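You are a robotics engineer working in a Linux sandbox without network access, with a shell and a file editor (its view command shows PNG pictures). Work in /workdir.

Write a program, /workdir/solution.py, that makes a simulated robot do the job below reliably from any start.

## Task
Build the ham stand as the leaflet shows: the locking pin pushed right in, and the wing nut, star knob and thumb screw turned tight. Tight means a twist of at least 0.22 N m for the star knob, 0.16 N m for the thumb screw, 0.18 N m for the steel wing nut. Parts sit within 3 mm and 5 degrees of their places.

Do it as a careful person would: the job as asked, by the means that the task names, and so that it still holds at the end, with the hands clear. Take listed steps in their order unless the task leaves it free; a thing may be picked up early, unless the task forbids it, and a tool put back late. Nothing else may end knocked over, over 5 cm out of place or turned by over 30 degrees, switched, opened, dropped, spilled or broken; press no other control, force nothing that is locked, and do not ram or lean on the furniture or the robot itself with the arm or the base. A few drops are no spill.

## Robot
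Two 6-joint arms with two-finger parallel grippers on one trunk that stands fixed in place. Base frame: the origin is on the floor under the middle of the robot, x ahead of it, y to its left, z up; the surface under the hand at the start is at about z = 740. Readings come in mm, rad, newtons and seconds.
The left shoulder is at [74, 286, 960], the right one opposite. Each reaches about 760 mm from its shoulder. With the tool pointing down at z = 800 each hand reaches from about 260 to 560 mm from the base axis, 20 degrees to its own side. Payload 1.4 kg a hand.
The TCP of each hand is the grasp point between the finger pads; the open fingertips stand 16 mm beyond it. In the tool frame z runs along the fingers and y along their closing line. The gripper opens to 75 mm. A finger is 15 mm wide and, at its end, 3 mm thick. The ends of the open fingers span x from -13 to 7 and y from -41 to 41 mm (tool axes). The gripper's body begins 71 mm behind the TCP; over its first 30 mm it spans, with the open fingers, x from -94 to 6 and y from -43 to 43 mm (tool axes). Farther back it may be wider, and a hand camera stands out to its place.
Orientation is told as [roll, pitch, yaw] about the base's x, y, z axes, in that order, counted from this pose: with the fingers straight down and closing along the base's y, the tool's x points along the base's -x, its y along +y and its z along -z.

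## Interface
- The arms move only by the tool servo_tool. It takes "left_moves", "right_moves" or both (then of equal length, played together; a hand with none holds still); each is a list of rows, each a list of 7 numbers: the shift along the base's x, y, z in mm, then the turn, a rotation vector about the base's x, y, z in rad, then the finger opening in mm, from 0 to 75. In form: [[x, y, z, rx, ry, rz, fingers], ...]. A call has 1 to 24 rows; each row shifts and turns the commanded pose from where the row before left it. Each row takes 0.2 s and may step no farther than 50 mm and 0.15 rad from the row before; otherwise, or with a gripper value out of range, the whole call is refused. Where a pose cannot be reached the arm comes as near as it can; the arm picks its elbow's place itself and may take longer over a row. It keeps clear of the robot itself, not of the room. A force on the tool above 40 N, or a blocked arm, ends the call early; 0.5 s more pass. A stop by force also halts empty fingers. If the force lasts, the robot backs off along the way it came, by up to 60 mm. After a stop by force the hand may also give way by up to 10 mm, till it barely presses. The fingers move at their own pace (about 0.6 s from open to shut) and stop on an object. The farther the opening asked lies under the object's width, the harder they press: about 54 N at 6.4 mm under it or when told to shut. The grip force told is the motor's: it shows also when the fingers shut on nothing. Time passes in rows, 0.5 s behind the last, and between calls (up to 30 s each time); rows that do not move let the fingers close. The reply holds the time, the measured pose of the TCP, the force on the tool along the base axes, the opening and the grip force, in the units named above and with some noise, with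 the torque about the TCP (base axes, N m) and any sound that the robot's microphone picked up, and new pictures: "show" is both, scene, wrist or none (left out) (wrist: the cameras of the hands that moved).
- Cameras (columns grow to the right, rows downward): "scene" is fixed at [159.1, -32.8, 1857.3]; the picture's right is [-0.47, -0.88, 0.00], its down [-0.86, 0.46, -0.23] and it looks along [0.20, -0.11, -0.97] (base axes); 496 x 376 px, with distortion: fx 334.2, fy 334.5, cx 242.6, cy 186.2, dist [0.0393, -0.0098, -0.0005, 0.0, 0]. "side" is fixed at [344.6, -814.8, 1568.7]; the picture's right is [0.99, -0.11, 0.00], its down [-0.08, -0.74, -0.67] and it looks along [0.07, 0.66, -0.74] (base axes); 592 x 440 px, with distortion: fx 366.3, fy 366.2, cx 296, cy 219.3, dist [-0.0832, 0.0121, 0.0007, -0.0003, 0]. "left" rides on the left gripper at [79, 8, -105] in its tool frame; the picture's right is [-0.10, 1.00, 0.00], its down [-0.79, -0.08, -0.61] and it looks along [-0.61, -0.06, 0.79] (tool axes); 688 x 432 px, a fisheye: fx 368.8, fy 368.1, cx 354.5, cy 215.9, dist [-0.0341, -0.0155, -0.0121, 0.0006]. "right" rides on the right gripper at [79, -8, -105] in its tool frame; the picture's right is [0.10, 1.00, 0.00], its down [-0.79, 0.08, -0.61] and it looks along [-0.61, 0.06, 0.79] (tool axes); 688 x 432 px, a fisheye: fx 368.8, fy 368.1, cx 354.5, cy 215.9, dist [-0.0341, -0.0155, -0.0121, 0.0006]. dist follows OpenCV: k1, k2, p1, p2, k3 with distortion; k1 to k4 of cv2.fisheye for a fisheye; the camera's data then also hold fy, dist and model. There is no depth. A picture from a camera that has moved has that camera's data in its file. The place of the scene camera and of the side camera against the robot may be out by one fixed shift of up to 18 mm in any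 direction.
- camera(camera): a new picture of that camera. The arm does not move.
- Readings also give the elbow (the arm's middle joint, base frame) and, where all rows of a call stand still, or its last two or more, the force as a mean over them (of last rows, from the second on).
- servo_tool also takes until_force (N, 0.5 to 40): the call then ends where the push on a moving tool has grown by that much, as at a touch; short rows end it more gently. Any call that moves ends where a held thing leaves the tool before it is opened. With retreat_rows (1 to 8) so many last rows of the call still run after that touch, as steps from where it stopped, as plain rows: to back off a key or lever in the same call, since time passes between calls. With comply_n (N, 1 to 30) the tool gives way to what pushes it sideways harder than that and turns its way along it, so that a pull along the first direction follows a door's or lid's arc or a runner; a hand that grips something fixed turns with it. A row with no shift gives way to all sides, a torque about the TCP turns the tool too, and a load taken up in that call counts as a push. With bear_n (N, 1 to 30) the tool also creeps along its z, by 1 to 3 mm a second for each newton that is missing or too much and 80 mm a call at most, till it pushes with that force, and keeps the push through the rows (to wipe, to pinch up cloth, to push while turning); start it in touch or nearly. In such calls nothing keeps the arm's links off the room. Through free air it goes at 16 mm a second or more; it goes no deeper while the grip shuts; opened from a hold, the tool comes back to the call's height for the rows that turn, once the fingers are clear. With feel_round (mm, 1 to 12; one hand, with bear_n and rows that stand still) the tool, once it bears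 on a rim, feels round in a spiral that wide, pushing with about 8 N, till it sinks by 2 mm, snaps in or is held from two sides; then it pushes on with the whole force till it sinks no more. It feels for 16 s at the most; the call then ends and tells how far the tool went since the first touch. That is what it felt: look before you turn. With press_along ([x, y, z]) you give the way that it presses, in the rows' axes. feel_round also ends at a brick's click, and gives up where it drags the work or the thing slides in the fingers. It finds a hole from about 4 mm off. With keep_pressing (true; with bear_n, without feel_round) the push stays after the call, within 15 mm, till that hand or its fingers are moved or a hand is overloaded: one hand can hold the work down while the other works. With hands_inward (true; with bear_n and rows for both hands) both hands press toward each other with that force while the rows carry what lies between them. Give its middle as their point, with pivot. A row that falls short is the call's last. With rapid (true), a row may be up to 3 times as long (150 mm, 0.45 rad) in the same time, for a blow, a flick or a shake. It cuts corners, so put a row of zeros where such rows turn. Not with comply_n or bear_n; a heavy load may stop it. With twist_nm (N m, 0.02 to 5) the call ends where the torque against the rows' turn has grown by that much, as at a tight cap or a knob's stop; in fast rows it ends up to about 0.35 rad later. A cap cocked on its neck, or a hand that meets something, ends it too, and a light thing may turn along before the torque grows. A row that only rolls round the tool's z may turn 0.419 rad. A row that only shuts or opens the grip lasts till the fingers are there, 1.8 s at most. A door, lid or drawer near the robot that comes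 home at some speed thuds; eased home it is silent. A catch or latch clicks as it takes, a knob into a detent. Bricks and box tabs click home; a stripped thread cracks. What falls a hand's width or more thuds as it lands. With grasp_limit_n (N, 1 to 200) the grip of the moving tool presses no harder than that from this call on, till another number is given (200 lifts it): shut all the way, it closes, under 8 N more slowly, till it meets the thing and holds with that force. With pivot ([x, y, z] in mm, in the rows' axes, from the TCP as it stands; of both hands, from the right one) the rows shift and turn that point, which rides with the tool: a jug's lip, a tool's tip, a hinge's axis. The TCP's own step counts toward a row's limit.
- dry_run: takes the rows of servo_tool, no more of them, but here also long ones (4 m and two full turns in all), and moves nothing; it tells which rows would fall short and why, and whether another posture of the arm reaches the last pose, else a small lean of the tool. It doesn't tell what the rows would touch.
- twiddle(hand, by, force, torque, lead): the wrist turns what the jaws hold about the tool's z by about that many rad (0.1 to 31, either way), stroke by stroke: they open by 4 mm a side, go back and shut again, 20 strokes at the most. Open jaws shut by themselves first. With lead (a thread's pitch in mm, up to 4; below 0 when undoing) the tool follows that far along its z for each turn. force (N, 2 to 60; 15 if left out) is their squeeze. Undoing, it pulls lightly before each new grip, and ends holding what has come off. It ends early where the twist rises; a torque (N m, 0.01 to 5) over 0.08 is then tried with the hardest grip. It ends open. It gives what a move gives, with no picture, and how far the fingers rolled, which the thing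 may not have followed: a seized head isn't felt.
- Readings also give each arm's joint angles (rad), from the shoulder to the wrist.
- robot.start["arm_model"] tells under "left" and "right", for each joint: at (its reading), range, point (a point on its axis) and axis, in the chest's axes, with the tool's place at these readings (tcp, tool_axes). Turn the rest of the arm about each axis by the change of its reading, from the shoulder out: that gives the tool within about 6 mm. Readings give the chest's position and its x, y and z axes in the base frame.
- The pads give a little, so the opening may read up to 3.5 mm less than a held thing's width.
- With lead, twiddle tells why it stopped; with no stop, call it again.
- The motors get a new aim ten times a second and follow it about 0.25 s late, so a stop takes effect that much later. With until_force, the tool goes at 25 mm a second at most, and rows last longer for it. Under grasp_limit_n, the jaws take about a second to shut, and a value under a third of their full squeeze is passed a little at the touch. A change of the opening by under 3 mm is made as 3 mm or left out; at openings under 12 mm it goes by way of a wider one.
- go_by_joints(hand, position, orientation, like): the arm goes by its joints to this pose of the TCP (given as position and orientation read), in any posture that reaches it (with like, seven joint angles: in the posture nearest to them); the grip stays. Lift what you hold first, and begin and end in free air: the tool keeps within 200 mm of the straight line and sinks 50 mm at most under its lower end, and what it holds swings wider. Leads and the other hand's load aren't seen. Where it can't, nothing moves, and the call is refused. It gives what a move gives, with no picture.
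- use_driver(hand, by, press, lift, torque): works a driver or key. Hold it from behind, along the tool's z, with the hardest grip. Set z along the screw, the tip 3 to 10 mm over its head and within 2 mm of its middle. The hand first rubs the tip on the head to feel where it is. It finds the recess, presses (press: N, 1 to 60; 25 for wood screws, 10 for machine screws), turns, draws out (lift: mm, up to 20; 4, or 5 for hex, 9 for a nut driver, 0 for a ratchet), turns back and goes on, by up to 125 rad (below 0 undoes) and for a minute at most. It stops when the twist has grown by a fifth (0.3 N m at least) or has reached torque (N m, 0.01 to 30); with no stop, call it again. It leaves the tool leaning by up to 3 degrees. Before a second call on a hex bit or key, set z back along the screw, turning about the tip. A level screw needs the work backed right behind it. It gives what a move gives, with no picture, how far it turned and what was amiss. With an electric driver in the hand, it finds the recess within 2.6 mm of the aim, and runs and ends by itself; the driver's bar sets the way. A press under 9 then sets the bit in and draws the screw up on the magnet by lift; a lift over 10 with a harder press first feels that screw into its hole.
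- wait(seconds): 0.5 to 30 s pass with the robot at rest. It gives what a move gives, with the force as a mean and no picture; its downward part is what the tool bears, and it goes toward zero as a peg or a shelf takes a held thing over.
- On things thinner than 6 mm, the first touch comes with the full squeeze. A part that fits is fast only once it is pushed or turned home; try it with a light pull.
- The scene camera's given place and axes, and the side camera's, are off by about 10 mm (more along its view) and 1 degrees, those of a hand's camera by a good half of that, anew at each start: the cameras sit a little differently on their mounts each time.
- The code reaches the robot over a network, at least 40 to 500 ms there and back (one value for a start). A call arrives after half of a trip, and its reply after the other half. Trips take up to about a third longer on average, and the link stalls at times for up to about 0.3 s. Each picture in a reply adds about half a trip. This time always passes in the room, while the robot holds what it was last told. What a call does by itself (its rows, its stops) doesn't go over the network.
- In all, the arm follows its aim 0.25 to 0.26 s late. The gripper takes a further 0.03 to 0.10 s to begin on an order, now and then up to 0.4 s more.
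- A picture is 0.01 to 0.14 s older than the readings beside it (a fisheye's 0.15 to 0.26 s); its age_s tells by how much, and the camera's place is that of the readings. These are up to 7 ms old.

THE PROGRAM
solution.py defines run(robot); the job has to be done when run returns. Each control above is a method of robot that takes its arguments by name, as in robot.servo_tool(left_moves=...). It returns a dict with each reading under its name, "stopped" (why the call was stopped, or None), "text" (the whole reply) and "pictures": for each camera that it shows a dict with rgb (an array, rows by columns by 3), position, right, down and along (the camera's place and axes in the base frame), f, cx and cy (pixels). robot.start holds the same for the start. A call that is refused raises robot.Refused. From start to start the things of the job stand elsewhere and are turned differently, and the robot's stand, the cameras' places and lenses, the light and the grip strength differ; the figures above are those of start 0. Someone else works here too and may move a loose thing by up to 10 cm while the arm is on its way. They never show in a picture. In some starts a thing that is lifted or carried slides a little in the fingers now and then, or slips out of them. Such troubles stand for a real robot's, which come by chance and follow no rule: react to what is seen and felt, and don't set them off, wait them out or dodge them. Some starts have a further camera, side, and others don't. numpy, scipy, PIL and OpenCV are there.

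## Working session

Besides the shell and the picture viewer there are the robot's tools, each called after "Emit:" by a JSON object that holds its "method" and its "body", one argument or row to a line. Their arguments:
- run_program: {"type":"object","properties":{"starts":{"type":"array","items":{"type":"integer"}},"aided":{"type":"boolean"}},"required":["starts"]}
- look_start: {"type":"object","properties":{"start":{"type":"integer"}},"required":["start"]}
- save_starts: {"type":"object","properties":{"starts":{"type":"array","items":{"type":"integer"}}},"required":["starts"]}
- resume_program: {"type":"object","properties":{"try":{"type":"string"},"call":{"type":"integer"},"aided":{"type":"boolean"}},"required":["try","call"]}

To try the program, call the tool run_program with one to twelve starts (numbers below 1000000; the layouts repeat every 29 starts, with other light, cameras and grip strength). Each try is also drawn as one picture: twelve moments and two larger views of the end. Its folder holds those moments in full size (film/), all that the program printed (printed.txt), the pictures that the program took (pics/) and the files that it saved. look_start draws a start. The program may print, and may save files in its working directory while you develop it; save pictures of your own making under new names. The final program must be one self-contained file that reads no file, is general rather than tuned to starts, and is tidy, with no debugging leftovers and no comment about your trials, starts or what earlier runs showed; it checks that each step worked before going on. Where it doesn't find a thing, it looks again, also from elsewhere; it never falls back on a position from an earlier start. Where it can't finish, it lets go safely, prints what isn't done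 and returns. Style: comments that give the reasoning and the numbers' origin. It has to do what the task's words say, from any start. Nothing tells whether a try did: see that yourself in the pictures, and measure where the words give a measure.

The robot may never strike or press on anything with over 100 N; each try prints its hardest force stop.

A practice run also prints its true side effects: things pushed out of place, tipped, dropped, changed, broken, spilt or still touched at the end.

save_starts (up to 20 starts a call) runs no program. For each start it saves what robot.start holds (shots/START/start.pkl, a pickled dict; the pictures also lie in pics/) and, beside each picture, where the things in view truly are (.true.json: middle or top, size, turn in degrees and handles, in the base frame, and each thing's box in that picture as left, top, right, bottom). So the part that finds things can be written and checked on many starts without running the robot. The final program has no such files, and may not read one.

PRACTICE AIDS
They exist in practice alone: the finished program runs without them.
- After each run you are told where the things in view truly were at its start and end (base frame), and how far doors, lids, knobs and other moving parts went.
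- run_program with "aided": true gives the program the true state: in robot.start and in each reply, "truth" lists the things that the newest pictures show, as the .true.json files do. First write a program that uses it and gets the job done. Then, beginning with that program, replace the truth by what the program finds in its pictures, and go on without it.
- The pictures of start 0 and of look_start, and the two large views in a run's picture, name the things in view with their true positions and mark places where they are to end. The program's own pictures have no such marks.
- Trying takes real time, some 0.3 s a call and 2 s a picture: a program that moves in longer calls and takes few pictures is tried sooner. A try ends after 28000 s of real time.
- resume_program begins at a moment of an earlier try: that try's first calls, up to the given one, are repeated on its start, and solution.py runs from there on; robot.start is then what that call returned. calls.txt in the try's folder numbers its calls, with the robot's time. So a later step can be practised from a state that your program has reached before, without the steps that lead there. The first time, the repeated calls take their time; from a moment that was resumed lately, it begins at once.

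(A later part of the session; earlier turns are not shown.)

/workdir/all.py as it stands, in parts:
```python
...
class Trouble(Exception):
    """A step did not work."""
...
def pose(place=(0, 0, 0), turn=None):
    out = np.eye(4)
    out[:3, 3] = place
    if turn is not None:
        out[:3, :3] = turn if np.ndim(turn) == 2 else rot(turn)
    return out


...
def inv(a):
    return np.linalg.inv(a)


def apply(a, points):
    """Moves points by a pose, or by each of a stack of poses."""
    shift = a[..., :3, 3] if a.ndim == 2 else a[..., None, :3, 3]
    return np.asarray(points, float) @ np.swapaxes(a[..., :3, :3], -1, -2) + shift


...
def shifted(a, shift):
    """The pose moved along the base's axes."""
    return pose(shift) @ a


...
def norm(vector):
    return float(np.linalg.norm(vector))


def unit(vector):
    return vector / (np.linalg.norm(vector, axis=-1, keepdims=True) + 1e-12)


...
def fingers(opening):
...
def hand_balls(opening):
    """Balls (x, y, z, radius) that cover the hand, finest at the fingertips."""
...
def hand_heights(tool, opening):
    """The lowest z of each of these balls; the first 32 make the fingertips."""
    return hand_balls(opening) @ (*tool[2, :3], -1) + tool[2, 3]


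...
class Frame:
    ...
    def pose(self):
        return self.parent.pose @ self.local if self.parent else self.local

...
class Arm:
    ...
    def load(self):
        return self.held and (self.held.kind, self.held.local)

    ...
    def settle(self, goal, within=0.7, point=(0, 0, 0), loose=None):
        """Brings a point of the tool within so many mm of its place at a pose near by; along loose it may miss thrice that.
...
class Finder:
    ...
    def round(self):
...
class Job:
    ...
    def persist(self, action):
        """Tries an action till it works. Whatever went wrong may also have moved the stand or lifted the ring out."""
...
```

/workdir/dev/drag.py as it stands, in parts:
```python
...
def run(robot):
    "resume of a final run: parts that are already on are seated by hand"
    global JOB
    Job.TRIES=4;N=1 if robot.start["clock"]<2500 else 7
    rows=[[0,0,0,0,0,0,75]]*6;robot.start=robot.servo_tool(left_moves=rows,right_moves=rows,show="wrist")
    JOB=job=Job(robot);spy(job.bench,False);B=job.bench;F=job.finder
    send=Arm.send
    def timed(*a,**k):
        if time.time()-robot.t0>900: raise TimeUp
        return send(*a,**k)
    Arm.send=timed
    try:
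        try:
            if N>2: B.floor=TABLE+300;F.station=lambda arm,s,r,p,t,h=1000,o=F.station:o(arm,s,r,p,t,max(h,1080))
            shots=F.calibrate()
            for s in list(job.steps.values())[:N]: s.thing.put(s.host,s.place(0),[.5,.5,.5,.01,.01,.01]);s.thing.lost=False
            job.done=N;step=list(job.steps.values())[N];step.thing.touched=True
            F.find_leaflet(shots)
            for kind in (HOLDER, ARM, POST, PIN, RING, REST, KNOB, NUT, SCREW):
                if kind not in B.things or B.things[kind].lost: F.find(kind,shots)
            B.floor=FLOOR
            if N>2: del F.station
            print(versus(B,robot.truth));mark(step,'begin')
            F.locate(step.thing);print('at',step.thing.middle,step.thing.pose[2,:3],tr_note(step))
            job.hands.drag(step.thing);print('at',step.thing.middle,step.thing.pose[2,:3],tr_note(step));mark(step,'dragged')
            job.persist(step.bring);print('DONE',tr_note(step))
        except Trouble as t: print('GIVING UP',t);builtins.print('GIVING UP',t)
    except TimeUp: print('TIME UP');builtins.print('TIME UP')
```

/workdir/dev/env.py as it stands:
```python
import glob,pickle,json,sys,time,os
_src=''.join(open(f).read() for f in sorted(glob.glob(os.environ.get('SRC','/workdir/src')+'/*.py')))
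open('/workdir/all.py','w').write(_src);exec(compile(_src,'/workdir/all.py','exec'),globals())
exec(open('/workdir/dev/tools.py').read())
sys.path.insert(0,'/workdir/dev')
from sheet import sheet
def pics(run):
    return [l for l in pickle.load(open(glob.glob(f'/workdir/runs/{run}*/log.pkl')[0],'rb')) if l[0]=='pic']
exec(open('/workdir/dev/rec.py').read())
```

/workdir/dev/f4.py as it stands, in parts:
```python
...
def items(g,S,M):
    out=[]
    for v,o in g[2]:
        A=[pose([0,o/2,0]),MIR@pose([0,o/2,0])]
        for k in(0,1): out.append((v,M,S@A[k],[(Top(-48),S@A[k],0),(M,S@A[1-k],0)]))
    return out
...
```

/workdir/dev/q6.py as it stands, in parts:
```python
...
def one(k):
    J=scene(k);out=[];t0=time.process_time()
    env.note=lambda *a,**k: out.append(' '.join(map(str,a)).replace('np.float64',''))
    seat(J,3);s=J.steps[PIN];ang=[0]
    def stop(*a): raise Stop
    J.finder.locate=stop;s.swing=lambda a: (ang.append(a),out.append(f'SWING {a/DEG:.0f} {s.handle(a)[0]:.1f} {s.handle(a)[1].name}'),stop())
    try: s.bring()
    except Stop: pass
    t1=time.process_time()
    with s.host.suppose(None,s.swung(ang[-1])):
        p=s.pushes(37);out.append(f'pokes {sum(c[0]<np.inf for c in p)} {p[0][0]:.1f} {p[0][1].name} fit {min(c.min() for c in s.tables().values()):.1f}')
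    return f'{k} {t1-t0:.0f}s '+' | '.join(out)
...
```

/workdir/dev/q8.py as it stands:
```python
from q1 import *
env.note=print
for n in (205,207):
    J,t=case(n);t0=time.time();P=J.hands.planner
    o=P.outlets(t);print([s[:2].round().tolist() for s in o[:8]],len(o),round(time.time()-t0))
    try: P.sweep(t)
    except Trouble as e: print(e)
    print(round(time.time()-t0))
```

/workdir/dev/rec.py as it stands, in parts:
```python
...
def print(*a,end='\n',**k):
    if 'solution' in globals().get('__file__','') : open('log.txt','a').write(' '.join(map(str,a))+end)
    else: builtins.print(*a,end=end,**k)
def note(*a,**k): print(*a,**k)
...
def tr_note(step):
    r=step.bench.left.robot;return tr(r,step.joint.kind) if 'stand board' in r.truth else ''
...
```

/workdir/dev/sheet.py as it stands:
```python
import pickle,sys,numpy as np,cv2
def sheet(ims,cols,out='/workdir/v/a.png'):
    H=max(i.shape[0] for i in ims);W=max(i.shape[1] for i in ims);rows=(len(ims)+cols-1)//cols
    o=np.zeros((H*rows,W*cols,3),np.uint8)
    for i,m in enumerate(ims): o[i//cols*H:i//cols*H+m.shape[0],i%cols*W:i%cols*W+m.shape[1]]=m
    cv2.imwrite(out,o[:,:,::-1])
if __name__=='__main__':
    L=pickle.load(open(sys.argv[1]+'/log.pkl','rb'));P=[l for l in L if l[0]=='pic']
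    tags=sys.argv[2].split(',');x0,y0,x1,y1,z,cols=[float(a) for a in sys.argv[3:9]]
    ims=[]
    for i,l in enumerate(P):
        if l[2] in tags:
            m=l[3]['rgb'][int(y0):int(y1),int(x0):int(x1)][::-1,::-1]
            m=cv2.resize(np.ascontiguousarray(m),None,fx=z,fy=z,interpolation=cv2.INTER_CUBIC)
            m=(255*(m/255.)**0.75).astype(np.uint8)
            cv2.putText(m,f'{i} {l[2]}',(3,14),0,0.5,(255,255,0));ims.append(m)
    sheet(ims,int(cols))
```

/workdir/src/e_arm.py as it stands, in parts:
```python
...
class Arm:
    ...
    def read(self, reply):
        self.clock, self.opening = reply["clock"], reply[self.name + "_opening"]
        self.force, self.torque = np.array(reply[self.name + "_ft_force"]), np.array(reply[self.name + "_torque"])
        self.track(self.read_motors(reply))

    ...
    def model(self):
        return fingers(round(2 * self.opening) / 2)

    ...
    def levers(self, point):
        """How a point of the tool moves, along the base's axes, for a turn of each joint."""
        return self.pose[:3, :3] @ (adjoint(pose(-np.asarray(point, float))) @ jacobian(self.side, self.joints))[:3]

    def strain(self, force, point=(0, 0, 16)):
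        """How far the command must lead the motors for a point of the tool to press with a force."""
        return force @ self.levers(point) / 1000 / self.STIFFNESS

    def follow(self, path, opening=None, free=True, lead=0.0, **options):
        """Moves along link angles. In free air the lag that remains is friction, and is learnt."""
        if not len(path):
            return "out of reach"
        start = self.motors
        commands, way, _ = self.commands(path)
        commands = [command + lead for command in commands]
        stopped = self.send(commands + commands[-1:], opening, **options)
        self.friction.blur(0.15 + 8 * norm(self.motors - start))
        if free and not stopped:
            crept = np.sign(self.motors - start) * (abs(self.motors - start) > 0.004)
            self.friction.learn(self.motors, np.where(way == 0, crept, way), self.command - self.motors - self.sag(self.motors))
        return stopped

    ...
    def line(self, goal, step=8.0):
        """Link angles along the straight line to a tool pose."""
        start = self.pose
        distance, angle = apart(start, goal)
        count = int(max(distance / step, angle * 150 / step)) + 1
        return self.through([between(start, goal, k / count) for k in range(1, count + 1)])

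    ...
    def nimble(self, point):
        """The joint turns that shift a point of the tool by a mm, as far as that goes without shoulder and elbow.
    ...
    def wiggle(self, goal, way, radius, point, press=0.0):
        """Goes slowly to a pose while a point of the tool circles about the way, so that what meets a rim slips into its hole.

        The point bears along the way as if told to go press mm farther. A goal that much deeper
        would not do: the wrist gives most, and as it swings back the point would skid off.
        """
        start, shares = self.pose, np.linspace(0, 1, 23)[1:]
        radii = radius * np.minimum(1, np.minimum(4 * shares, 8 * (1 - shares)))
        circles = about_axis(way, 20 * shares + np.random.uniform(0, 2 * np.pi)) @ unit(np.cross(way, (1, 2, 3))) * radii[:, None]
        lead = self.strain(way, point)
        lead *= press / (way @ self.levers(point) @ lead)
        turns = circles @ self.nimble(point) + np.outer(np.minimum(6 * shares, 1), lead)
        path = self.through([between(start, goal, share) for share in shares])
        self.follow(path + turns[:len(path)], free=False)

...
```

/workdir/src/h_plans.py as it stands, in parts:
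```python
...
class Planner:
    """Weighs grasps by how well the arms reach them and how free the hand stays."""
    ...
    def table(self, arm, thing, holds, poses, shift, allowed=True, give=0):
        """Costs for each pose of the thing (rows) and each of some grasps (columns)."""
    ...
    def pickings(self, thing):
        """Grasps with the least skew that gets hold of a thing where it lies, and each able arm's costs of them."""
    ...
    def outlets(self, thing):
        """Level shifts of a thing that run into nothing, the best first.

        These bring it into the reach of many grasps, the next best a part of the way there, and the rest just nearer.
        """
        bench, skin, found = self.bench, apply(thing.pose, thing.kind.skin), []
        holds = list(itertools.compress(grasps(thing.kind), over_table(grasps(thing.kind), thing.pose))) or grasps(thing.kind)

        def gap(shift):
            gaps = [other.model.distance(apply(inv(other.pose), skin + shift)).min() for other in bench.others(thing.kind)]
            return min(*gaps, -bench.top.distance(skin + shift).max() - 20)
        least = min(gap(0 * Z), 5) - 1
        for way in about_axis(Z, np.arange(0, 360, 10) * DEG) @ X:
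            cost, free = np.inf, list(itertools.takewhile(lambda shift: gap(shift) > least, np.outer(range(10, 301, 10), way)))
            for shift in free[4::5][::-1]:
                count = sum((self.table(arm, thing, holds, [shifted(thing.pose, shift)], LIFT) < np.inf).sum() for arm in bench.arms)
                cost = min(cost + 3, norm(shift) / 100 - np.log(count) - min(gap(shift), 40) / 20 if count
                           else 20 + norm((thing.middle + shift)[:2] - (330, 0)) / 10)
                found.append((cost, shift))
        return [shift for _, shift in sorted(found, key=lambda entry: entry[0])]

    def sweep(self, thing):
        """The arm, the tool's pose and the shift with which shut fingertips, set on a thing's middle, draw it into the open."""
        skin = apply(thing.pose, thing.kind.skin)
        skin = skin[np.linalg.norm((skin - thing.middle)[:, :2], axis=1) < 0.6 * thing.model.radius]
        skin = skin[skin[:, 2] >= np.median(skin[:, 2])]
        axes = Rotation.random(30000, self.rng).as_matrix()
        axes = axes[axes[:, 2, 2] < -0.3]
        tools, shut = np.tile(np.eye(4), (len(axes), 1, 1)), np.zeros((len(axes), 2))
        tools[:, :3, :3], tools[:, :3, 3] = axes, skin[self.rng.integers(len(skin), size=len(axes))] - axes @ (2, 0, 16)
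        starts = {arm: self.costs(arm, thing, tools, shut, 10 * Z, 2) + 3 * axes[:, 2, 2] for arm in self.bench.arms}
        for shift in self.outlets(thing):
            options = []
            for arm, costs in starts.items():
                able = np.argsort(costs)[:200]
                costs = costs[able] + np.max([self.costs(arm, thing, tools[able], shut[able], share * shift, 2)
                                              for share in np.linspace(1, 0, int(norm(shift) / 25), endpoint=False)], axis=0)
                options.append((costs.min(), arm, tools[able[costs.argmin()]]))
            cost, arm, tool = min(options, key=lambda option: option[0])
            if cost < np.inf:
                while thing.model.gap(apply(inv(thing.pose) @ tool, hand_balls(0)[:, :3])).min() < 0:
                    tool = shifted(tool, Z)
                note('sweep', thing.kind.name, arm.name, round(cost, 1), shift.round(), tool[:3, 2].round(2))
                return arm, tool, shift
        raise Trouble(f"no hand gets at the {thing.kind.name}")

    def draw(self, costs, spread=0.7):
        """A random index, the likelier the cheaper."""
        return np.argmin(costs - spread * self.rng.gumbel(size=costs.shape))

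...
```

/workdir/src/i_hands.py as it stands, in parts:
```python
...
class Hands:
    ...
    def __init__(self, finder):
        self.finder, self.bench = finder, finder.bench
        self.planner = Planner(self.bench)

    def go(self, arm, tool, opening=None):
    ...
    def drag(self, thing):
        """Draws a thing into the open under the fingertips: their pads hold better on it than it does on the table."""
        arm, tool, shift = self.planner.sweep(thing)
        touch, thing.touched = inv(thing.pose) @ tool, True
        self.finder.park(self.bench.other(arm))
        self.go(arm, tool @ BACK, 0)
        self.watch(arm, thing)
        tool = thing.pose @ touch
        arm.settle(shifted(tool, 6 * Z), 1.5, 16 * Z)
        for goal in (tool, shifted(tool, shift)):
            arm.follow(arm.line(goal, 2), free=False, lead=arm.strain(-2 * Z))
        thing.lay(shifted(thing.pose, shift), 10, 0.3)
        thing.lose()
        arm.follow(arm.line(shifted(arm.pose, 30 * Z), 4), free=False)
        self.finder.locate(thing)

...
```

Emit:
{"method": "resume_program", "body": {
  "try": "072_start205",
  "call": 381,
  "aided": true
}}

```text
start 205: the program ran to its end; ended at 2702 s after 173 calls; force stops 0; side effects: none; picture: runs/074_start205/film.png
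truly, at the start (base frame, mm): stand board middle [384.0, -56.0, 772.0], turned -94.0 degrees; spiked rest middle [311.0, 329.0, 765.0], turned 131.0 degrees; upright middle [549.0, 389.0, 832.0], turned 27.0 degrees; locking pin middle [302.0, -347.0, 751.0], turned -161.0 degrees; wooden arm middle [442.0, -303.0, 750.0], turned 1.0 degrees; hoof ring middle [456.0, 262.0, 818.0], turned -91.0 degrees; steel wing nut middle [238.0, -30.0, 747.0], turned -108.0 degrees; star knob middle [498.0, -411.0, 751.0], turned 135.0 degrees; thumb screw middle [552.0, 264.0, 748.0], turned -160.0 degrees; pine holder middle [456.0, 267.0, 762.0], turned -91.0 degrees
truly, at the end (base frame, mm): stand board middle [385.0, -56.0, 772.0], turned -94.0 degrees; spiked rest middle [394.0, 59.0, 789.0], turned -95.0 degrees; upright middle [549.0, 389.0, 832.0], turned 27.0 degrees; locking pin middle [302.0, -347.0, 751.0], turned -161.0 degrees; wooden arm middle [442.0, -303.0, 750.0], turned 1.0 degrees; hoof ring middle [456.0, 262.0, 818.0], turned -91.0 degrees; steel wing nut middle [286.0, -109.0, 751.0], turned 146.0 degrees; star knob middle [498.0, -411.0, 751.0], turned 135.0 degrees; thumb screw middle [552.0, 264.0, 748.0], turned -160.0 degrees; pine holder middle [456.0, 267.0, 762.0], turned -91.0 degrees; leaflet middle [727.0, -21.0, 873.0], turned -104.0 degrees
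TIME UP
```

```bash
cd /workdir; cut -c1-220 runs/074_start205/log.txt | sed 's/np.float64//g'
```

```text
 rest 1,-1,-0 1 | board 1,-0,3 -0 | g nut 4,0,-4 11 | right -1,1,0 5 | g pin -0,-1,-0 -1 | n arm -0,-2,0 -1 |  knob -3,-0,0 -30 |  ring 1,2,1 179 | screw -2,1,0 1 | aflet -10,1,-12 -1 | older 1,2,0 -0 n=11
[56] t=154  == ck begin1 call 56
confirm wing nut 2 2 [-4.1]
at [ 297.396 -106.39   746.912] [-0.295  0.955 -0.007] wing nut in board [ 59.8 -95.1  11. ] yaw -121 tilt 63 foot [731.0, 772.0]
sweep wing nut right -2.5 [-32.  38.   0.] [ 0.07 -0.04 -1.  ]
confirm wing nut 2 2 [0.3]
at [ 297.343 -106.972  746.935] [-0.293  0.956  0.016] wing nut in board [ 59.8 -95.1  11. ] yaw -121 tilt 63 foot [731.0, 772.0]
[87] t=296  == ck dragged1 call 87
confirm wing nut 2 2 [-4.5]
sweep wing nut right -2.5 [-32.  38.   0.] [ 0.03  0.1  -0.99]
confirm wing nut 1 2 [-6.1]
confirm wing nut 2 2 [-5.7]
sweep wing nut right -2.5 [-32.  38.   0.] [ 0.08  0.03 -1.  ]
confirm wing nut 2 2 [-4.6]
sweep wing nut right -2.5 [-43.  25.   0.] [ 0.04 -0.06 -1.  ]
confirm wing nut 1 2 [-14.2]
TIME UP
calls 174 pics 0 real 901 robot 272 clock 2701.5
```

```bash
cd /workdir/dev; export OMP_NUM_THREADS=1; cat > q10.py <<'E'
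from env import *
L=pickle.load(open('/workdir/runs/074_start205/rec.pkl','rb'))
for i in list(range(64,82))+list(range(94,108)):
    n,kw,r=L[i];m=kw.get('right_moves');
    t=[x for x in r.get('truth',[]) if 'nut' in x['name']]
    print(i,n,len(m) if m else '-',np.round(np.sum(m,0)[:3],1) if m else '',r['right_position'],np.round(r['right_ft_force'],0),r['right_opening'],list(r['pictures'].items())[0][1]['rgb'] if r['pictures'] else '',t[0]['centre'] if t and r['pictures'] else '')
E
python q10.py; ls ../runs/074_start205/pics | grep right.png | tr '\n' ' '; cat show.py
```

```text
64 servo_tool 24 [-35.3  -9.5   7.1] [260.3, -127.3, 809.8] [ 2.  1. -1.] 0.0  
65 servo_tool 11 [19.1 14.  -0.1] [278.8, -113.5, 810.3] [ 2.  1. -0.] 0.0  
66 servo_tool 2 [ 1.8 -2.4 -2.2] [279.5, -113.9, 810.2] [1. 1. 1.] 0.0 14 [286.0, -109.0, 751.0]
67 servo_tool 7 [  5.2  -5.9 -40.8] [285.8, -115.1, 775.9] [-0.  0.  1.] 0.0  
68 servo_tool 3 [-3.   0.4  7.5] [283.8, -117.2, 776.7] [ 1. -1. -0.] 0.0  
69 servo_tool 6 [ 1.2  2.9 -6.9] [283.0, -116.8, 773.3] [0. 2. 3.] 0.0  
70 servo_tool 24 [-31.   33.4  -5.8] [253.6, -83.1, 768.1] [-1. -2.  1.] 0.0  
71 servo_tool 3 [-2.5  3.  -0.3] [251.2, -80.0, 768.2] [-0. -3.  0.] 0.0  
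72 servo_tool 10 [ 5.4  4.6 43.2] [251.7, -80.9, 799.5] [-0.  0. -2.] 0.0  
73 servo_tool 24 [   3.  -303.2  217.2] [259.6, -378.4, 1018.5] [-0.  1. -1.] 0.0  
74 servo_tool 2 [-3.7 -2.5  2.6] [254.1, -380.7, 1021.2] [ 1. -1. -3.] 0.0  
75 servo_tool 13 [  14.3  242.9 -144.9] [274.2, -139.8, 888.0] [-0. -1.  2.] 0.0  
76 servo_tool 2 [ 4.9 -2.3  5.9] [274.6, -139.8, 888.2] [ 0. -1. -1.] 0.0 15 [286.0, -109.0, 751.0]
77 servo_tool 13 [ -22.3 -244.4  137. ] [253.0, -380.5, 1018.7] [ 0. -1. -2.] 0.0  
78 servo_tool -  [253.0, -381.1, 1019.3] [ 1.  0. -1.] 0.0  
79 servo_tool -  [253.0, -381.1, 1019.4] [ 1. -0. -1.] 0.0 11 [286.0, -109.0, 751.0]
80 servo_tool -  [253.4, -381.7, 1020.5] [ 0.  0. -1.] 0.0  
81 servo_tool -  [253.5, -381.8, 1020.6] [ 1.  1. -1.] 0.0 12 [286.0, -109.0, 751.0]
94 servo_tool 24 [-28.4 -28.5   7.2] [278.4, -120.5, 813.1] [ 2.  2. -0.] 0.0  
95 servo_tool 7 [ 1.6  2.1 -2.3] [281.4, -117.9, 810.2] [ 2.  1. -1.] 0.0  
96 servo_tool 2 [ 2.2 -2.2 -1.7] [281.9, -118.3, 810.2] [0. 0. 0.] 0.0 19 [286.0, -109.0, 751.0]
97 servo_tool 7 [ -1.2   3.1 -41.1] [283.2, -113.9, 775.9] [-1. -1.  1.] 0.0  
98 servo_tool 5 [ -2.7  -7.4 -10.5] [283.3, -115.0, 772.0] [ 0.  2. 11.] 0.0  
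99 servo_tool 24 [-21.4  44.3   5.1] [257.3, -80.5, 768.4] [-1. -2.  0.] 0.0  
100 servo_tool 3 [-2.5  2.9 -0.2] [253.8, -76.8, 767.9] [-0. -2.  1.] 0.0  
101 servo_tool 10 [ 3.4  3.3 42.8] [255.9, -75.3, 798.2] [-0. -1. -2.] 0.0  
102 servo_tool 24 [  38.6 -273.7  185. ] [299.4, -340.5, 984.8] [-0.  0. -2.] 0.0  
103 servo_tool 6 [-43.6 -40.2  35.8] [257.1, -381.0, 1022.3] [ 0.  1. -2.] 0.0  
104 servo_tool 13 [  25.2  229.2 -153.6] [283.4, -158.1, 878.7] [-1. -0.  1.] 0.0  
105 servo_tool 2 [ 3.8 -3.2  4.9] [283.9, -158.2, 878.6] [ 0. -0.  0.] 0.0 20 [286.0, -109.0, 751.0]
106 servo_tool 13 [ -32.1 -225.4  146.4] [252.6, -379.4, 1019.5] [ 1.  2. -1.] 0.0  
107 servo_tool -  [252.5, -380.1, 1020.0] [ 0.  1. -1.] 0.0  
444_right.png 460_right.png 462_right.png 464_right.png 466_right.png 469_right.png 471_right.png 474_right.png 476_right.png 478_right.png 482_right.png 485_right.png 505_right.png 508_right.png 511_right.png 521_right.png 533_right.png 536_right.png 539_right.png 542_right.png 552_right.png 564_right.png 566_right.png 570_right.png 573_right.png 585_right.png 592_right.png 595_right.png 598_right.png 601_right.png 610_right.png 617_right.png 620_right.png 623_right.png # show.py RUN [kind] call... : overlays of the fits at these calls
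from env import *
run=glob.glob(f'/workdir/runs/{sys.argv[1]}*')[0];RP=Replay(sys.argv[1]+'*');log=RP.all;N=pickle.load(open(run+'/notes.pkl','rb'));K=all_kinds();out=[]
MM=lambda n: fingers(float(n[4:])) if n.startswith('fing') else K[n].model
args=sys.argv[2:];focus=None;cols=3;size=(480,400);pad=25;thin=1
while args and not args[0].isdigit():
    a=args.pop(0)
    if a=='big': cols=2;size=(720,560)
    elif a=='full': focus='full';cols=2;size=(688,432)
    elif a.startswith('pad'): pad=int(a[3:])
    elif a=='raw': thin=10**6
    else: focus=a
for c in map(int,args):
    notes={n[2]:n for n in N if n[0]==c}
    for name,p in RP.undo(log[c][2])['pictures'].items():
        v=View(p);items=[]
        for n in notes.values():
            items.append((MM(n[2]),n[3],[(fingers(round(n[6]*2)/2),n[5],.5)]+[(MM(o[2]),o[3],-.3) for o in notes.values() if o is not n]))
        crop=(0,0,688,432) if focus=='full' or not items else None
        for n,it in zip(notes.values(),items):
            if focus and focus in n[2]:
                A=Edges(v,*it,2).pixels
                if len(A): crop=(*np.maximum(A.min(0)-pad,0).astype(int),*np.minimum(A.max(0)+pad,v.size).astype(int))
        out.append(overlay(v,items,crop=crop,size=size,thin=thin,label=f'{c} '+' '.join(n[4].split(':')[1].split(' d')[0] for n in notes.values())))
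sheet(out,min(cols,len(out)))
```

```bash
cd /workdir/dev; export OMP_NUM_THREADS=1; python show.py 074_start205 nut pad45 59 62 66 76 79 81 2>&1 | tail -3
```

```text
(no output)
```

View /workdir/v/a.png

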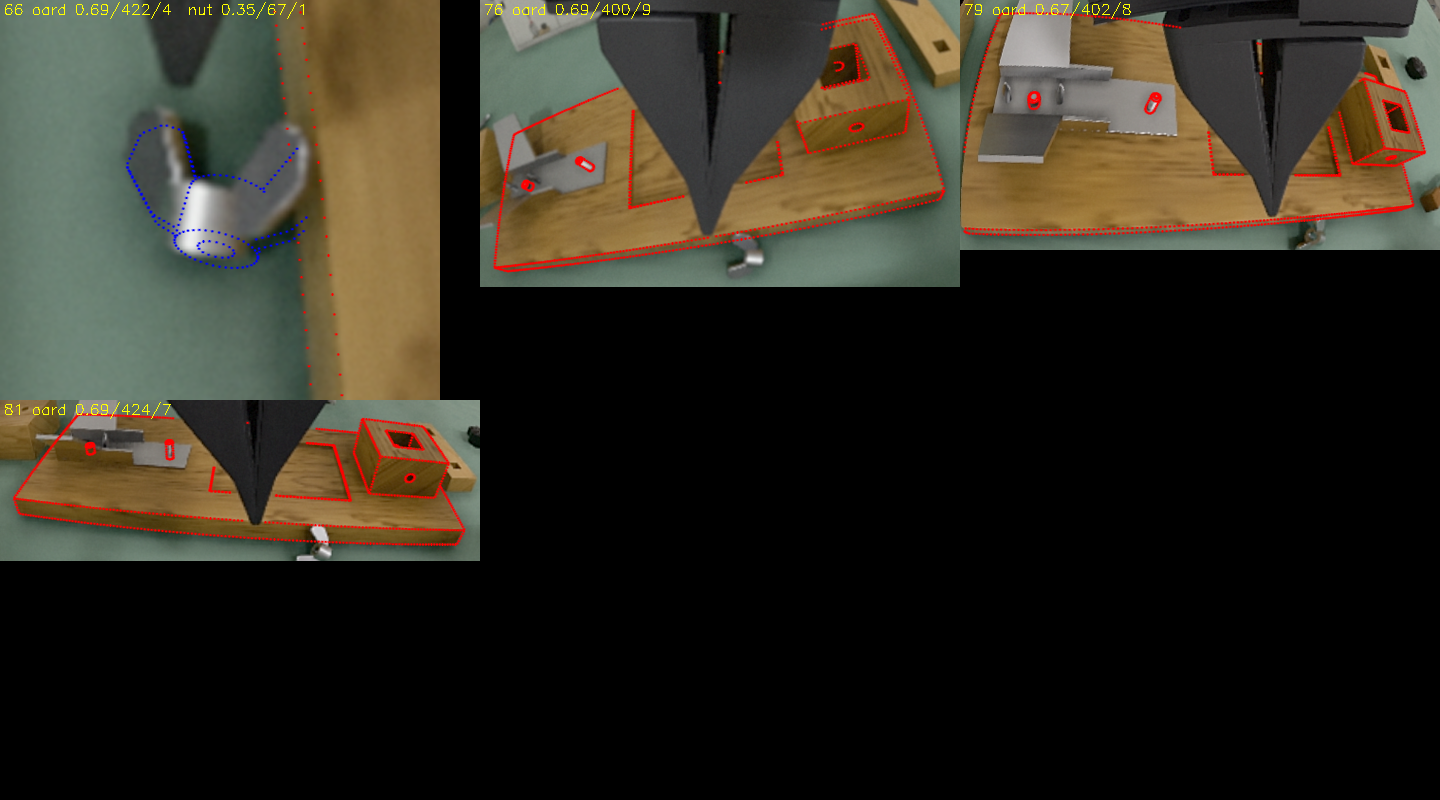

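```bash
cd /workdir; export OMP_NUM_THREADS=1; python - <<'E'
import sys; sys.path.insert(0,'/workdir/dev'); from ed import sub
f='src/h_plans.py';s=open(f).read()
a=s.index('    def sweep(self, thing):');b=s.index('            cost, arm, tool = min(options, key=lambda option: option[0])\n            if cost < np.inf:\n                while thing')
s=s[:a]+'''    def sweep(self, thing):
        """The arm, the tool's pose and the shift with which shut fingertips, set on a thing, draw it into the open.

        Best they are upright and land just behind its middle: if they slide off there, they push it along instead.
        """
        skin, size = apply(thing.pose, thing.kind.skin), thing.model.radius
        skin = skin[np.linalg.norm((skin - thing.middle)[:, :2], axis=1) < 0.6 * size]
        skin = skin[skin[:, 2] >= np.median(skin[:, 2])]
        axes = Rotation.random(20000, self.rng).as_matrix()
        axes = axes[axes[:, 2, 2] < -0.3]
        points = skin[self.rng.integers(len(skin), size=len(axes))]
        tools, shut = np.tile(np.eye(4), (len(axes), 1, 1)), np.zeros((len(axes), 2))
        tools[:, :3, :3], tools[:, :3, 3] = axes, points - axes @ (2, 0, 16)
        starts = {arm: self.costs(arm, thing, tools, shut, 10 * Z, 2) + 3 * axes[:, 2, 2] for arm in self.bench.arms}
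        for shift in self.outlets(thing):
            options, misses = [], np.linalg.norm(((points - thing.middle) / size + 0.4 * unit(shift))[:, :2], axis=1)
            for arm, costs in starts.items():
                able = np.argsort(costs + 5 * misses)[:200]
                costs = (costs + 5 * misses)[able] + np.max([
                    self.costs(arm, thing, tools[able], shut[able], share * shift, 2)
                    for share in np.linspace(1, 0, int(norm(shift) / 25), endpoint=False)], axis=0)
                options.append((costs.min(), arm, tools[able[costs.argmin()]]))
'''+s[b:]
open(f,'w').write(s)
f='src/e_arm.py'
sub(f,'''    def follow(self, path, opening=None''','''    def bear(self, way, depth, point):
        """The lead with which a point of the tool presses along a way as if told to go so many mm farther.

        A goal that much deeper would not do: the wrist gives most, and as it swings back the point would skid off.
        """
        lead = self.strain(way, point)
        return lead * depth / (way @ self.levers(point) @ lead)

    def follow(self, path, opening=None''')
sub(f,'''slips into its hole.

        The point bears along the way as if told to go press mm farther. A goal that much deeper
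        would not do: the wrist gives most, and as it swings back the point would skid off.
        """''','''slips into its hole."""''')
sub(f,'''        lead = self.strain(way, point)
        lead *= press / (way @ self.levers(point) @ lead)
        turns = circles @ self.nimble(point) + np.outer(np.minimum(6 * shares, 1), lead)''','''        turns = circles @ self.nimble(point) + np.outer(np.minimum(6 * shares, 1), self.bear(way, press, point))''')
f='src/i_hands.py'
sub(f,'''        for goal in (tool, shifted(tool, shift)):
            arm.follow(arm.line(goal, 2), free=False, lead=arm.strain(-2 * Z))
''','''        # A thing that lies badly is also seen badly, so they bear down by up to 10 mm, short of what it lies on.
        depth = np.clip(hand_heights(tool, 0).min() - apply(thing.pose, thing.model.corners)[:, 2].min() - 2, 3, 10)
        for goal in (tool, shifted(tool, shift)):
            arm.follow(arm.line(goal, 2), free=False, lead=arm.bear(-Z, depth, 16 * Z))
''')
sub('dev/drag.py',"            job.persist(step.bring);print('DONE',tr_note(step))\n","            print('leg',bool(job.hands.planner.pickings(step.thing)[1]))\n")
sub('dev/drag.py',">900",">480")
E
grep -n "def wiggle" -A10 src/e_arm.py; cd dev; python q8.py; cd ..; dev/build.sh dev/drag.py
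```

```text
387:    def wiggle(self, goal, way, radius, point, press=0.0):
388-        """Goes slowly to a pose while a point of the tool circles about the way, so that what meets a rim slips into its hole."""
389-        start, shares = self.pose, np.linspace(0, 1, 23)[1:]
390-        radii = radius * np.minimum(1, np.minimum(4 * shares, 8 * (1 - shares)))
391-        circles = about_axis(way, 20 * shares + np.random.uniform(0, 2 * np.pi)) @ unit(np.cross(way, (1, 2, 3))) * radii[:, None]
392-        turns = circles @ self.nimble(point) + np.outer(np.minimum(6 * shares, 1), self.bear(way, press, point))
393-        path = self.through([between(start, goal, share) for share in shares])
394-        self.follow(path + turns[:len(path)], free=False)
395-
396-    def look(self):
397-        self.relax(rows=2, show="wrist")  # the picture is up to 0.26 s older than the readings
[[-25.0, 43.0], [-17.0, 98.0], [-17.0, 47.0], [-32.0, 38.0], [-38.0, 32.0], [-32.0, -38.0], [-25.0, -43.0], [-34.0, 94.0]] 30 14
sweep wing nut right -1.5 [-25.  43.   0.] [ 0.04 -0.06 -1.  ]
45
[[-0.0, -250.0], [35.0, -197.0], [-0.0, -300.0], [68.0, -188.0], [43.0, -246.0], [0.0, 250.0], [100.0, -173.0], [52.0, -295.0]] 71 4
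sweep thumb screw left 4.8 [ 25. -43.   0.] [ 0.39 -0.73 -0.56]
28
```

Emit:
{"method": "resume_program", "body": {
  "try": "072_start205",
  "call": 381,
  "aided": true
}}

```text
start 205: the program ran to its end; ended at 2182 s after 93 calls; force stops 0; side effects: none; picture: runs/075_start205/film.png
truly, at the start (base frame, mm): stand board middle [384.0, -56.0, 772.0], turned -94.0 degrees; spiked rest middle [311.0, 329.0, 765.0], turned 131.0 degrees; upright middle [549.0, 389.0, 832.0], turned 27.0 degrees; locking pin middle [302.0, -347.0, 751.0], turned -161.0 degrees; wooden arm middle [442.0, -303.0, 750.0], turned 1.0 degrees; hoof ring middle [456.0, 262.0, 818.0], turned -91.0 degrees; steel wing nut middle [238.0, -30.0, 747.0], turned -108.0 degrees; star knob middle [498.0, -411.0, 751.0], turned 135.0 degrees; thumb screw middle [552.0, 264.0, 748.0], turned -160.0 degrees; pine holder middle [456.0, 267.0, 762.0], turned -91.0 degrees
truly, at the end (base frame, mm): stand board middle [385.0, -56.0, 772.0], turned -94.0 degrees; spiked rest middle [394.0, 59.0, 789.0], turned -95.0 degrees; upright middle [549.0, 389.0, 832.0], turned 27.0 degrees; locking pin middle [302.0, -347.0, 751.0], turned -161.0 degrees; wooden arm middle [442.0, -303.0, 750.0], turned 1.0 degrees; hoof ring middle [456.0, 262.0, 818.0], turned -91.0 degrees; steel wing nut middle [282.0, -104.0, 747.0], turned 176.0 degrees; star knob middle [498.0, -411.0, 751.0], turned 135.0 degrees; thumb screw middle [552.0, 264.0, 748.0], turned -160.0 degrees; pine holder middle [456.0, 267.0, 762.0], turned -91.0 degrees; leaflet middle [727.0, -21.0, 873.0], turned -104.0 degrees
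```

```bash
cd /workdir; cut -c1-220 runs/075_start205/log.txt | sed 's/np.float64//g'; cd dev; export OMP_NUM_THREADS=1; sed -i 's/074_start205/075_start205/; s/for i in .*/for i in range(62,76):/' q10.py; python q10.py
```

```text
 rest 1,-1,0 1 | board 1,-0,3 -0 | g nut 3,-1,-4 7 | right -0,0,0 1 | g pin -0,-0,-0 -1 | n arm -1,-2,0 -1 |  knob -3,-2,0 29 |  ring 1,2,1 179 | screw -1,1,0 0 | aflet -13,3,-12 -0 | older -0,2,0 -0 n=11
[56] t=192  == ck begin1 call 56
confirm wing nut 2 2 [-9.3]
at [ 297.619 -107.912  746.997] [-0.358  0.934  0.002] wing nut in board [ 59.8 -95.1  11. ] yaw -121 tilt 63 foot [731.0, 772.0]
sweep wing nut right -2.0 [-32.  38.   0.] [ 0.14 -0.17 -0.98]
confirm wing nut 2 2 [26.2]
at [ 292.317 -101.179  746.884] [-0.262  0.965 -0.025] wing nut in board [ 55.1 -99.4   7. ] yaw -90 tilt 90 foot [735.0, 759.0]
[93] t=319  == ck dragged1 call 93
leg False
calls 94 pics 0 real 359 robot 112 clock 2181.5
62 servo_tool 7 [  1.5 -10.5 -16.4] [305.4, -109.2, 808.7] [-3. -1.  1.] 0.0  
63 servo_tool 2 [-1.4  3.9  4. ] [305.2, -109.2, 808.7] [-0.  0. -1.] 0.0 13 [286.0, -109.0, 751.0]
64 servo_tool 24 [-28.8  -7.9   5.5] [278.6, -119.1, 811.3] [ 2.  2. -0.] 0.0  
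65 servo_tool 9 [ 8.8  8.7 -1.7] [288.5, -111.6, 810.2] [ 2.  2. -0.] 0.0  
66 servo_tool 2 [ 2.  -3.  -2.2] [288.9, -111.8, 810.1] [ 0. -1. -0.] 0.0 14 [286.0, -109.0, 751.0]
67 servo_tool 7 [  1.3 -15.8 -41.6] [291.6, -122.0, 776.8] [-0.  1.  2.] 0.0  
68 servo_tool 3 [ 5.8 10.4  6.7] [290.9, -121.1, 776.8] [-1. -1.  0.] 0.0  
69 servo_tool 3 [ 0.8  1.7 -0.2] [291.0, -120.7, 776.8] [-1. -0.  0.] 0.0  
70 servo_tool 3 [-0.2  1.  -0.2] [290.9, -120.6, 777.0] [-0. -1.  1.] 0.0  
71 servo_tool 3 [ 0.6  1.  -0.1] [290.8, -120.3, 776.9] [-1. -0.  0.] 0.0  
72 servo_tool 3 [ 0.7  0.7 -0. ] [290.8, -120.1, 777.0] [-1. -1.  1.] 0.0  
73 servo_tool 3 [ 0.8  0.9 -0.1] [290.8, -119.8, 776.9] [-1. -0. -0.] 0.0  
74 servo_tool 3 [ 0.3  0.4 -0.1] [291.0, -119.9, 776.9] [-2. -1.  1.] 0.0  
75 servo_tool 6 [ -1.5  -1.3 -19.6] [290.9, -120.5, 774.9] [-5. -1. 13.] 0.0  
```

```bash
cd /workdir; export OMP_NUM_THREADS=1; python - <<'E'
import sys; sys.path.insert(0,'/workdir/dev'); from ed import sub
f='src/h_plans.py';s=open(f).read()
a=s.index('    def sweep(self, thing):');b=s.index('    def draw(self, costs')
s=s[:a]+'''    def touches(self, thing):
        """Random tool poses with the shut fingertips on a thing or low beside it, their offsets from it, and which are on it."""
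        skin, size = apply(thing.pose, thing.kind.skin), thing.model.radius
        axes = Rotation.random(24000, self.rng).as_matrix()
        axes = axes[axes[:, 2, 2] < -0.3]
        offsets = self.rng.normal(0, 0.3 * size + 6, (len(axes), 3)) * (1, 1, 0)
        points, spans = thing.middle + offsets, cdist((thing.middle + offsets)[:, :2], skin[:, :2])
        points[:, 2] = np.where(spans < 8, skin[:, 2], 0).max(axis=1).clip(skin[:, 2].min() + 4)
        tools = np.tile(np.eye(4), (len(axes), 1, 1))
        tools[:, :3, :3], tools[:, :3, 3] = axes, points - axes @ (2, 0, 16)
        keep = abs(spans.min(axis=1) - 5.5) > 2.5  # neither on its rim nor grazing it
        return tools[keep], offsets[keep], spans.min(axis=1)[keep] < 3

    def sweep(self, thing):
        """The arm, the tool's pose and the shift with which shut fingers bring a thing into the open.

        Best they are upright and push it from behind; from its top they soon slide off.
        """
        tools, offsets, atop = self.touches(thing)
        shut, best = np.zeros((len(tools), 2)), (np.inf,)
        starts = {arm: self.costs(arm, thing, tools, shut, 10 * Z, 2) + 3 * (1 + tools[:, 2, 2]) for arm in self.bench.arms}
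        for worth, shift in self.outlets(thing):
            if worth > best[0]:
                break
            ahead, aside = offsets @ unit(shift), abs(offsets @ np.cross(Z, unit(shift)))
            misses = np.where(atop, 4, np.where((ahead < 0) & (aside < 6), 0, np.inf)) + aside / 4 + abs(ahead) / 20
            for arm, costs in starts.items():
                able = np.argsort(costs + misses)[:100]
                costs = worth + (costs + misses)[able] + np.max([
                    self.costs(arm, thing, tools[able], shut[able], share * shift, 2)
                    for share in np.linspace(1, 0, int(norm(shift) / 25), endpoint=False)], axis=0)
                best = min(best, (costs.min(), arm, tools[able[costs.argmin()]], shift), key=lambda option: option[0])
        if best[0] == np.inf:
            raise Trouble(f"no hand gets at the {thing.kind.name}")
        _, arm, tool, shift = best
        while thing.model.gap(apply(inv(thing.pose) @ tool, hand_balls(0)[:, :3])).min() < 0:
            tool = shifted(tool, Z)
        note('sweep', thing.kind.name, arm.name, round(best[0], 1), shift.round(), tool[:3, 2].round(2), (apply(tool, (2, 0, 16)) - thing.middle).round())
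        return arm, tool, shift

'''+s[b:]
open(f,'w').write(s)
sub(f,"        return [shift for _, shift in sorted(found, key=lambda entry: entry[0])]","        return sorted(found, key=lambda entry: entry[0])")
sub(f,'"""Level shifts of a thing that run into nothing, the best first.','"""Level shifts of a thing that run into nothing, as (cost, shift), the best first.')
sub(f,"        for worth, shift in self.outlets(thing):\n            if worth > best[0]:","        for least, shift in self.outlets(thing):\n            if least > best[0]:")
sub(f,"costs = worth + (costs","costs = least + (costs")
f='src/i_hands.py'
sub(f,'''        """Draws a thing into the open under the fingertips: their pads hold better on it than it does on the table."""
''','''        """Brings a thing that no grip gets at into the open with the shut fingers."""
        self.drags += 1
        if self.drags > 10:
            raise Trouble(f"no hand can take the {thing.kind.name}")
''')
sub(f,"        self.planner = Planner(self.bench)\n","        self.planner, self.drags = Planner(self.bench), 0\n")
sub(f,"[:, 2].min() - 2, 3, 10)","[:, 2].min() - 3, 0, 10)")
sub(f,"        arm.settle(shifted(tool, 6 * Z), 1.5, 16 * Z)\n","        arm.settle(shifted(tool, 12 * Z), 1.5, 16 * Z)\n")
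sub('dev/drag.py',"            print('leg',bool(job.hands.planner.pickings(step.thing)[1]))\n","            job.hands.drag(step.thing);print('at',step.thing.middle,step.thing.pose[2,:3],tr_note(step))\n")
sub('dev/q8.py',"[s[:2].round().tolist() for s in o[:8]]","[s[:2].round().tolist() for c,s in o[:8]]")
E
cd dev; python q8.py; cd ..; dev/build.sh dev/drag.py
```

```text
[[-25.0, 43.0], [-17.0, 98.0], [-17.0, 47.0], [-32.0, 38.0], [-38.0, 32.0], [-32.0, -38.0], [-25.0, -43.0], [-34.0, 94.0]] 30 12
sweep wing nut right -2.7 [-17.  98.   0.] [ 0.07  0.45 -0.89] [  2. -16.  -6.]
72
[[-0.0, -250.0], [35.0, -197.0], [-0.0, -300.0], [68.0, -188.0], [43.0, -246.0], [0.0, 250.0], [100.0, -173.0], [52.0, -295.0]] 71 4
sweep thumb screw left 15.7 [  9. -49.   0.] [ 0.39 -0.73 -0.56] [ 3. -7. 11.]
22
```

Emit:
{"method": "resume_program", "body": {
  "try": "072_start205",
  "call": 381,
  "aided": true
}}

```text
start 205: the program ran to its end; ended at 2281 s after 112 calls; force stops 0; side effects: none; picture: runs/076_start205/film.png
truly, at the start (base frame, mm): stand board middle [384.0, -56.0, 772.0], turned -94.0 degrees; spiked rest middle [311.0, 329.0, 765.0], turned 131.0 degrees; upright middle [549.0, 389.0, 832.0], turned 27.0 degrees; locking pin middle [302.0, -347.0, 751.0], turned -161.0 degrees; wooden arm middle [442.0, -303.0, 750.0], turned 1.0 degrees; hoof ring middle [456.0, 262.0, 818.0], turned -91.0 degrees; steel wing nut middle [238.0, -30.0, 747.0], turned -108.0 degrees; star knob middle [498.0, -411.0, 751.0], turned 135.0 degrees; thumb screw middle [552.0, 264.0, 748.0], turned -160.0 degrees; pine holder middle [456.0, 267.0, 762.0], turned -91.0 degrees
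truly, at the end (base frame, mm): stand board middle [385.0, -56.0, 772.0], turned -94.0 degrees; spiked rest middle [394.0, 59.0, 789.0], turned -95.0 degrees; upright middle [549.0, 389.0, 832.0], turned 27.0 degrees; locking pin middle [302.0, -347.0, 751.0], turned -161.0 degrees; wooden arm middle [442.0, -303.0, 750.0], turned 1.0 degrees; hoof ring middle [456.0, 262.0, 818.0], turned -91.0 degrees; steel wing nut middle [284.0, -118.0, 751.0], turned 120.0 degrees; star knob middle [498.0, -411.0, 751.0], turned 135.0 degrees; thumb screw middle [552.0, 264.0, 748.0], turned -160.0 degrees; pine holder middle [456.0, 267.0, 762.0], turned -91.0 degrees; leaflet middle [727.0, -21.0, 873.0], turned -104.0 degrees
TIME UP
```

```bash
cd /workdir; cut -c1-220 runs/076_start205/log.txt | sed 's/np.float64//g'; cd dev; export OMP_NUM_THREADS=1; sed -i 's/075_start205/076_start205/; s/for i in .*/for i in range(62,len(L)):/; s/^    print(i,n/    if m and r["right_position"][2]<830: print(i,n/' q10.py; python q10.py
```

```text
 rest 1,-0,0 1 | board 1,-0,3 -0 | g nut 3,-1,-4 6 | right -1,-0,0 0 | g pin -1,-0,-0 -1 | n arm -0,-2,0 -1 |  knob -3,-2,0 29 |  ring 1,2,1 179 | screw -1,1,0 0 | aflet -13,2,-12 -0 | older 0,2,0 -0 n=11
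[56] t=190  == ck begin1 call 56
confirm wing nut 2 2 [-9.7]
at [ 296.155 -107.014  747.064] [-0.275  0.96   0.057] wing nut in board [ 59.8 -95.1  11. ] yaw -121 tilt 63 foot [731.0, 772.0]
sweep wing nut right -0.8 [-32. -38.   0.] [ 0.14  0.02 -0.99] [ 5.  8. -2.]
blocked [-1.3 -4.6  2.   0.6 -0.2  0. ] [-5.  0.  8.]
confirm wing nut 2 2 [1.7]
at [ 291.893 -121.258  750.505] [-0.007  0.007  1.   ] wing nut in board [ 74.  -97.1  11. ] yaw -131 tilt 0 foot [740.0, 761.0]
[94] t=369  == ck dragged1 call 94
sweep wing nut right -3.4 [-17.  98.   0.] [-0.11  0.05 -0.99] [  2. -14.  -5.]
TIME UP
calls 113 pics 0 real 492 robot 141 clock 2280.7
62 servo_tool 7 [  1.5 -10.6 -16.5] [304.1, -109.2, 808.3] [-2. -2.  1.] 0.0  
63 servo_tool 2 [-1.6  3.8  3.5] [304.0, -109.0, 808.4] [-0.  1. -0.] 0.0 13 [286.0, -109.0, 751.0]
64 servo_tool 24 [-34.9 -11.7  -2.1] [269.6, -124.0, 803.7] [ 2.  2. -1.] 0.0  
65 servo_tool 13 [13.4 16.1 -4.4] [284.6, -106.9, 800.0] [ 2.  2. -1.] 0.0  
66 servo_tool 2 [ 2.3 -2.5 -1.6] [285.4, -107.5, 799.8] [ 1.  0. -0.] 0.0 14 [286.0, -109.0, 751.0]
67 servo_tool 6 [ 10.1  -6.1 -33.7] [290.9, -112.7, 775.1] [-4. -0.  5.] 0.0  
68 servo_tool 3 [ 4.8  3.1 -0.7] [290.5, -113.0, 774.2] [-4. -0.  7.] 0.0  
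69 servo_tool 3 [ 2.1  1.  -0.7] [290.6, -113.0, 774.0] [-4.  0.  7.] 0.0  
70 servo_tool 3 [ 2.   0.8 -0.5] [290.7, -112.9, 773.8] [-4.  0.  8.] 0.0  
71 servo_tool 1 [-13.   -5.2   9. ] [290.0, -113.7, 774.2] [-1.  0.  1.] 0.0  
72 servo_tool 10 [  1.7  -5.4 -21.6] [289.3, -115.3, 771.7] [-6.  1. 15.] 0.0  
73 servo_tool 24 [-27.9 -32.4   9.5] [264.2, -152.1, 760.0] [ 0.  2. -0.] 0.0  
74 servo_tool 1 [0. 0. 0.] [264.6, -151.6, 759.8] [ 1.  2. -1.] 0.0  
75 servo_tool 10 [ 3.8  3.7 34.3] [265.5, -150.7, 789.7] [ 0. -0. -2.] 0.0  
89 servo_tool 24 [ -7.8 122.3 -35. ] [289.7, -136.9, 810.2] [ 0. -0. -1.] 0.0  
90 servo_tool 4 [ 2.8 25.1 -0. ] [295.6, -114.7, 809.5] [-1. -1. -1.] 0.0  
91 servo_tool 2 [-9.5 -7.8 -6.7] [295.6, -115.2, 809.4] [ 1. -0.  0.] 0.0 17 [283.0, -123.0, 751.0]
92 servo_tool 24 [-8.9 -9.7 11.3] [282.6, -127.2, 816.7] [ 2.  1. -1.] 0.0  
93 servo_tool 9 [  3.  -10.3 -18.5] [287.6, -135.8, 798.5] [ 2.  2. -1.] 0.0  
94 servo_tool 2 [ 0.1  0.1 -1.6] [287.8, -135.7, 798.5] [-0. -0. -1.] 0.0 18 [283.0, -123.0, 751.0]
95 servo_tool 24 [ -0.2 -17.9  -2.7] [289.3, -147.5, 803.7] [0. 0. 1.] 0.0  
96 servo_tool 1 [0. 0. 0.] [290.3, -147.0, 803.3] [-0.  0.  1.] 0.0  
97 servo_tool 2 [2.3 6.7 6.6] [290.0, -146.6, 803.4] [ 0. -1.  0.] 0.0 19 [283.0, -123.0, 751.0]
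98 servo_tool 6 [-11.8  -0.  -35.4] [285.4, -144.2, 774.8] [ 1. -0.  2.] 0.0  
99 servo_tool 9 [ -3.1   2.  -15.1] [282.1, -143.5, 759.1] [0. 0. 1.] 0.0  
100 servo_tool 24 [-5.9 46.8  2.4] [270.8, -103.1, 758.2] [-2. -2.  1.] 0.0  
101 servo_tool 24 [-2.8 43.3  1.6] [265.5, -60.0, 759.2] [ 0. -2.  1.] 0.0  
102 servo_tool 4 [-0.8  5.8  0.1] [266.1, -52.6, 759.0] [-1. -2.  0.] 0.0  
103 servo_tool 10 [ 2.4  1.7 41.3] [264.8, -55.1, 786.6] [ 0. -1. -1.] 0.0  
```

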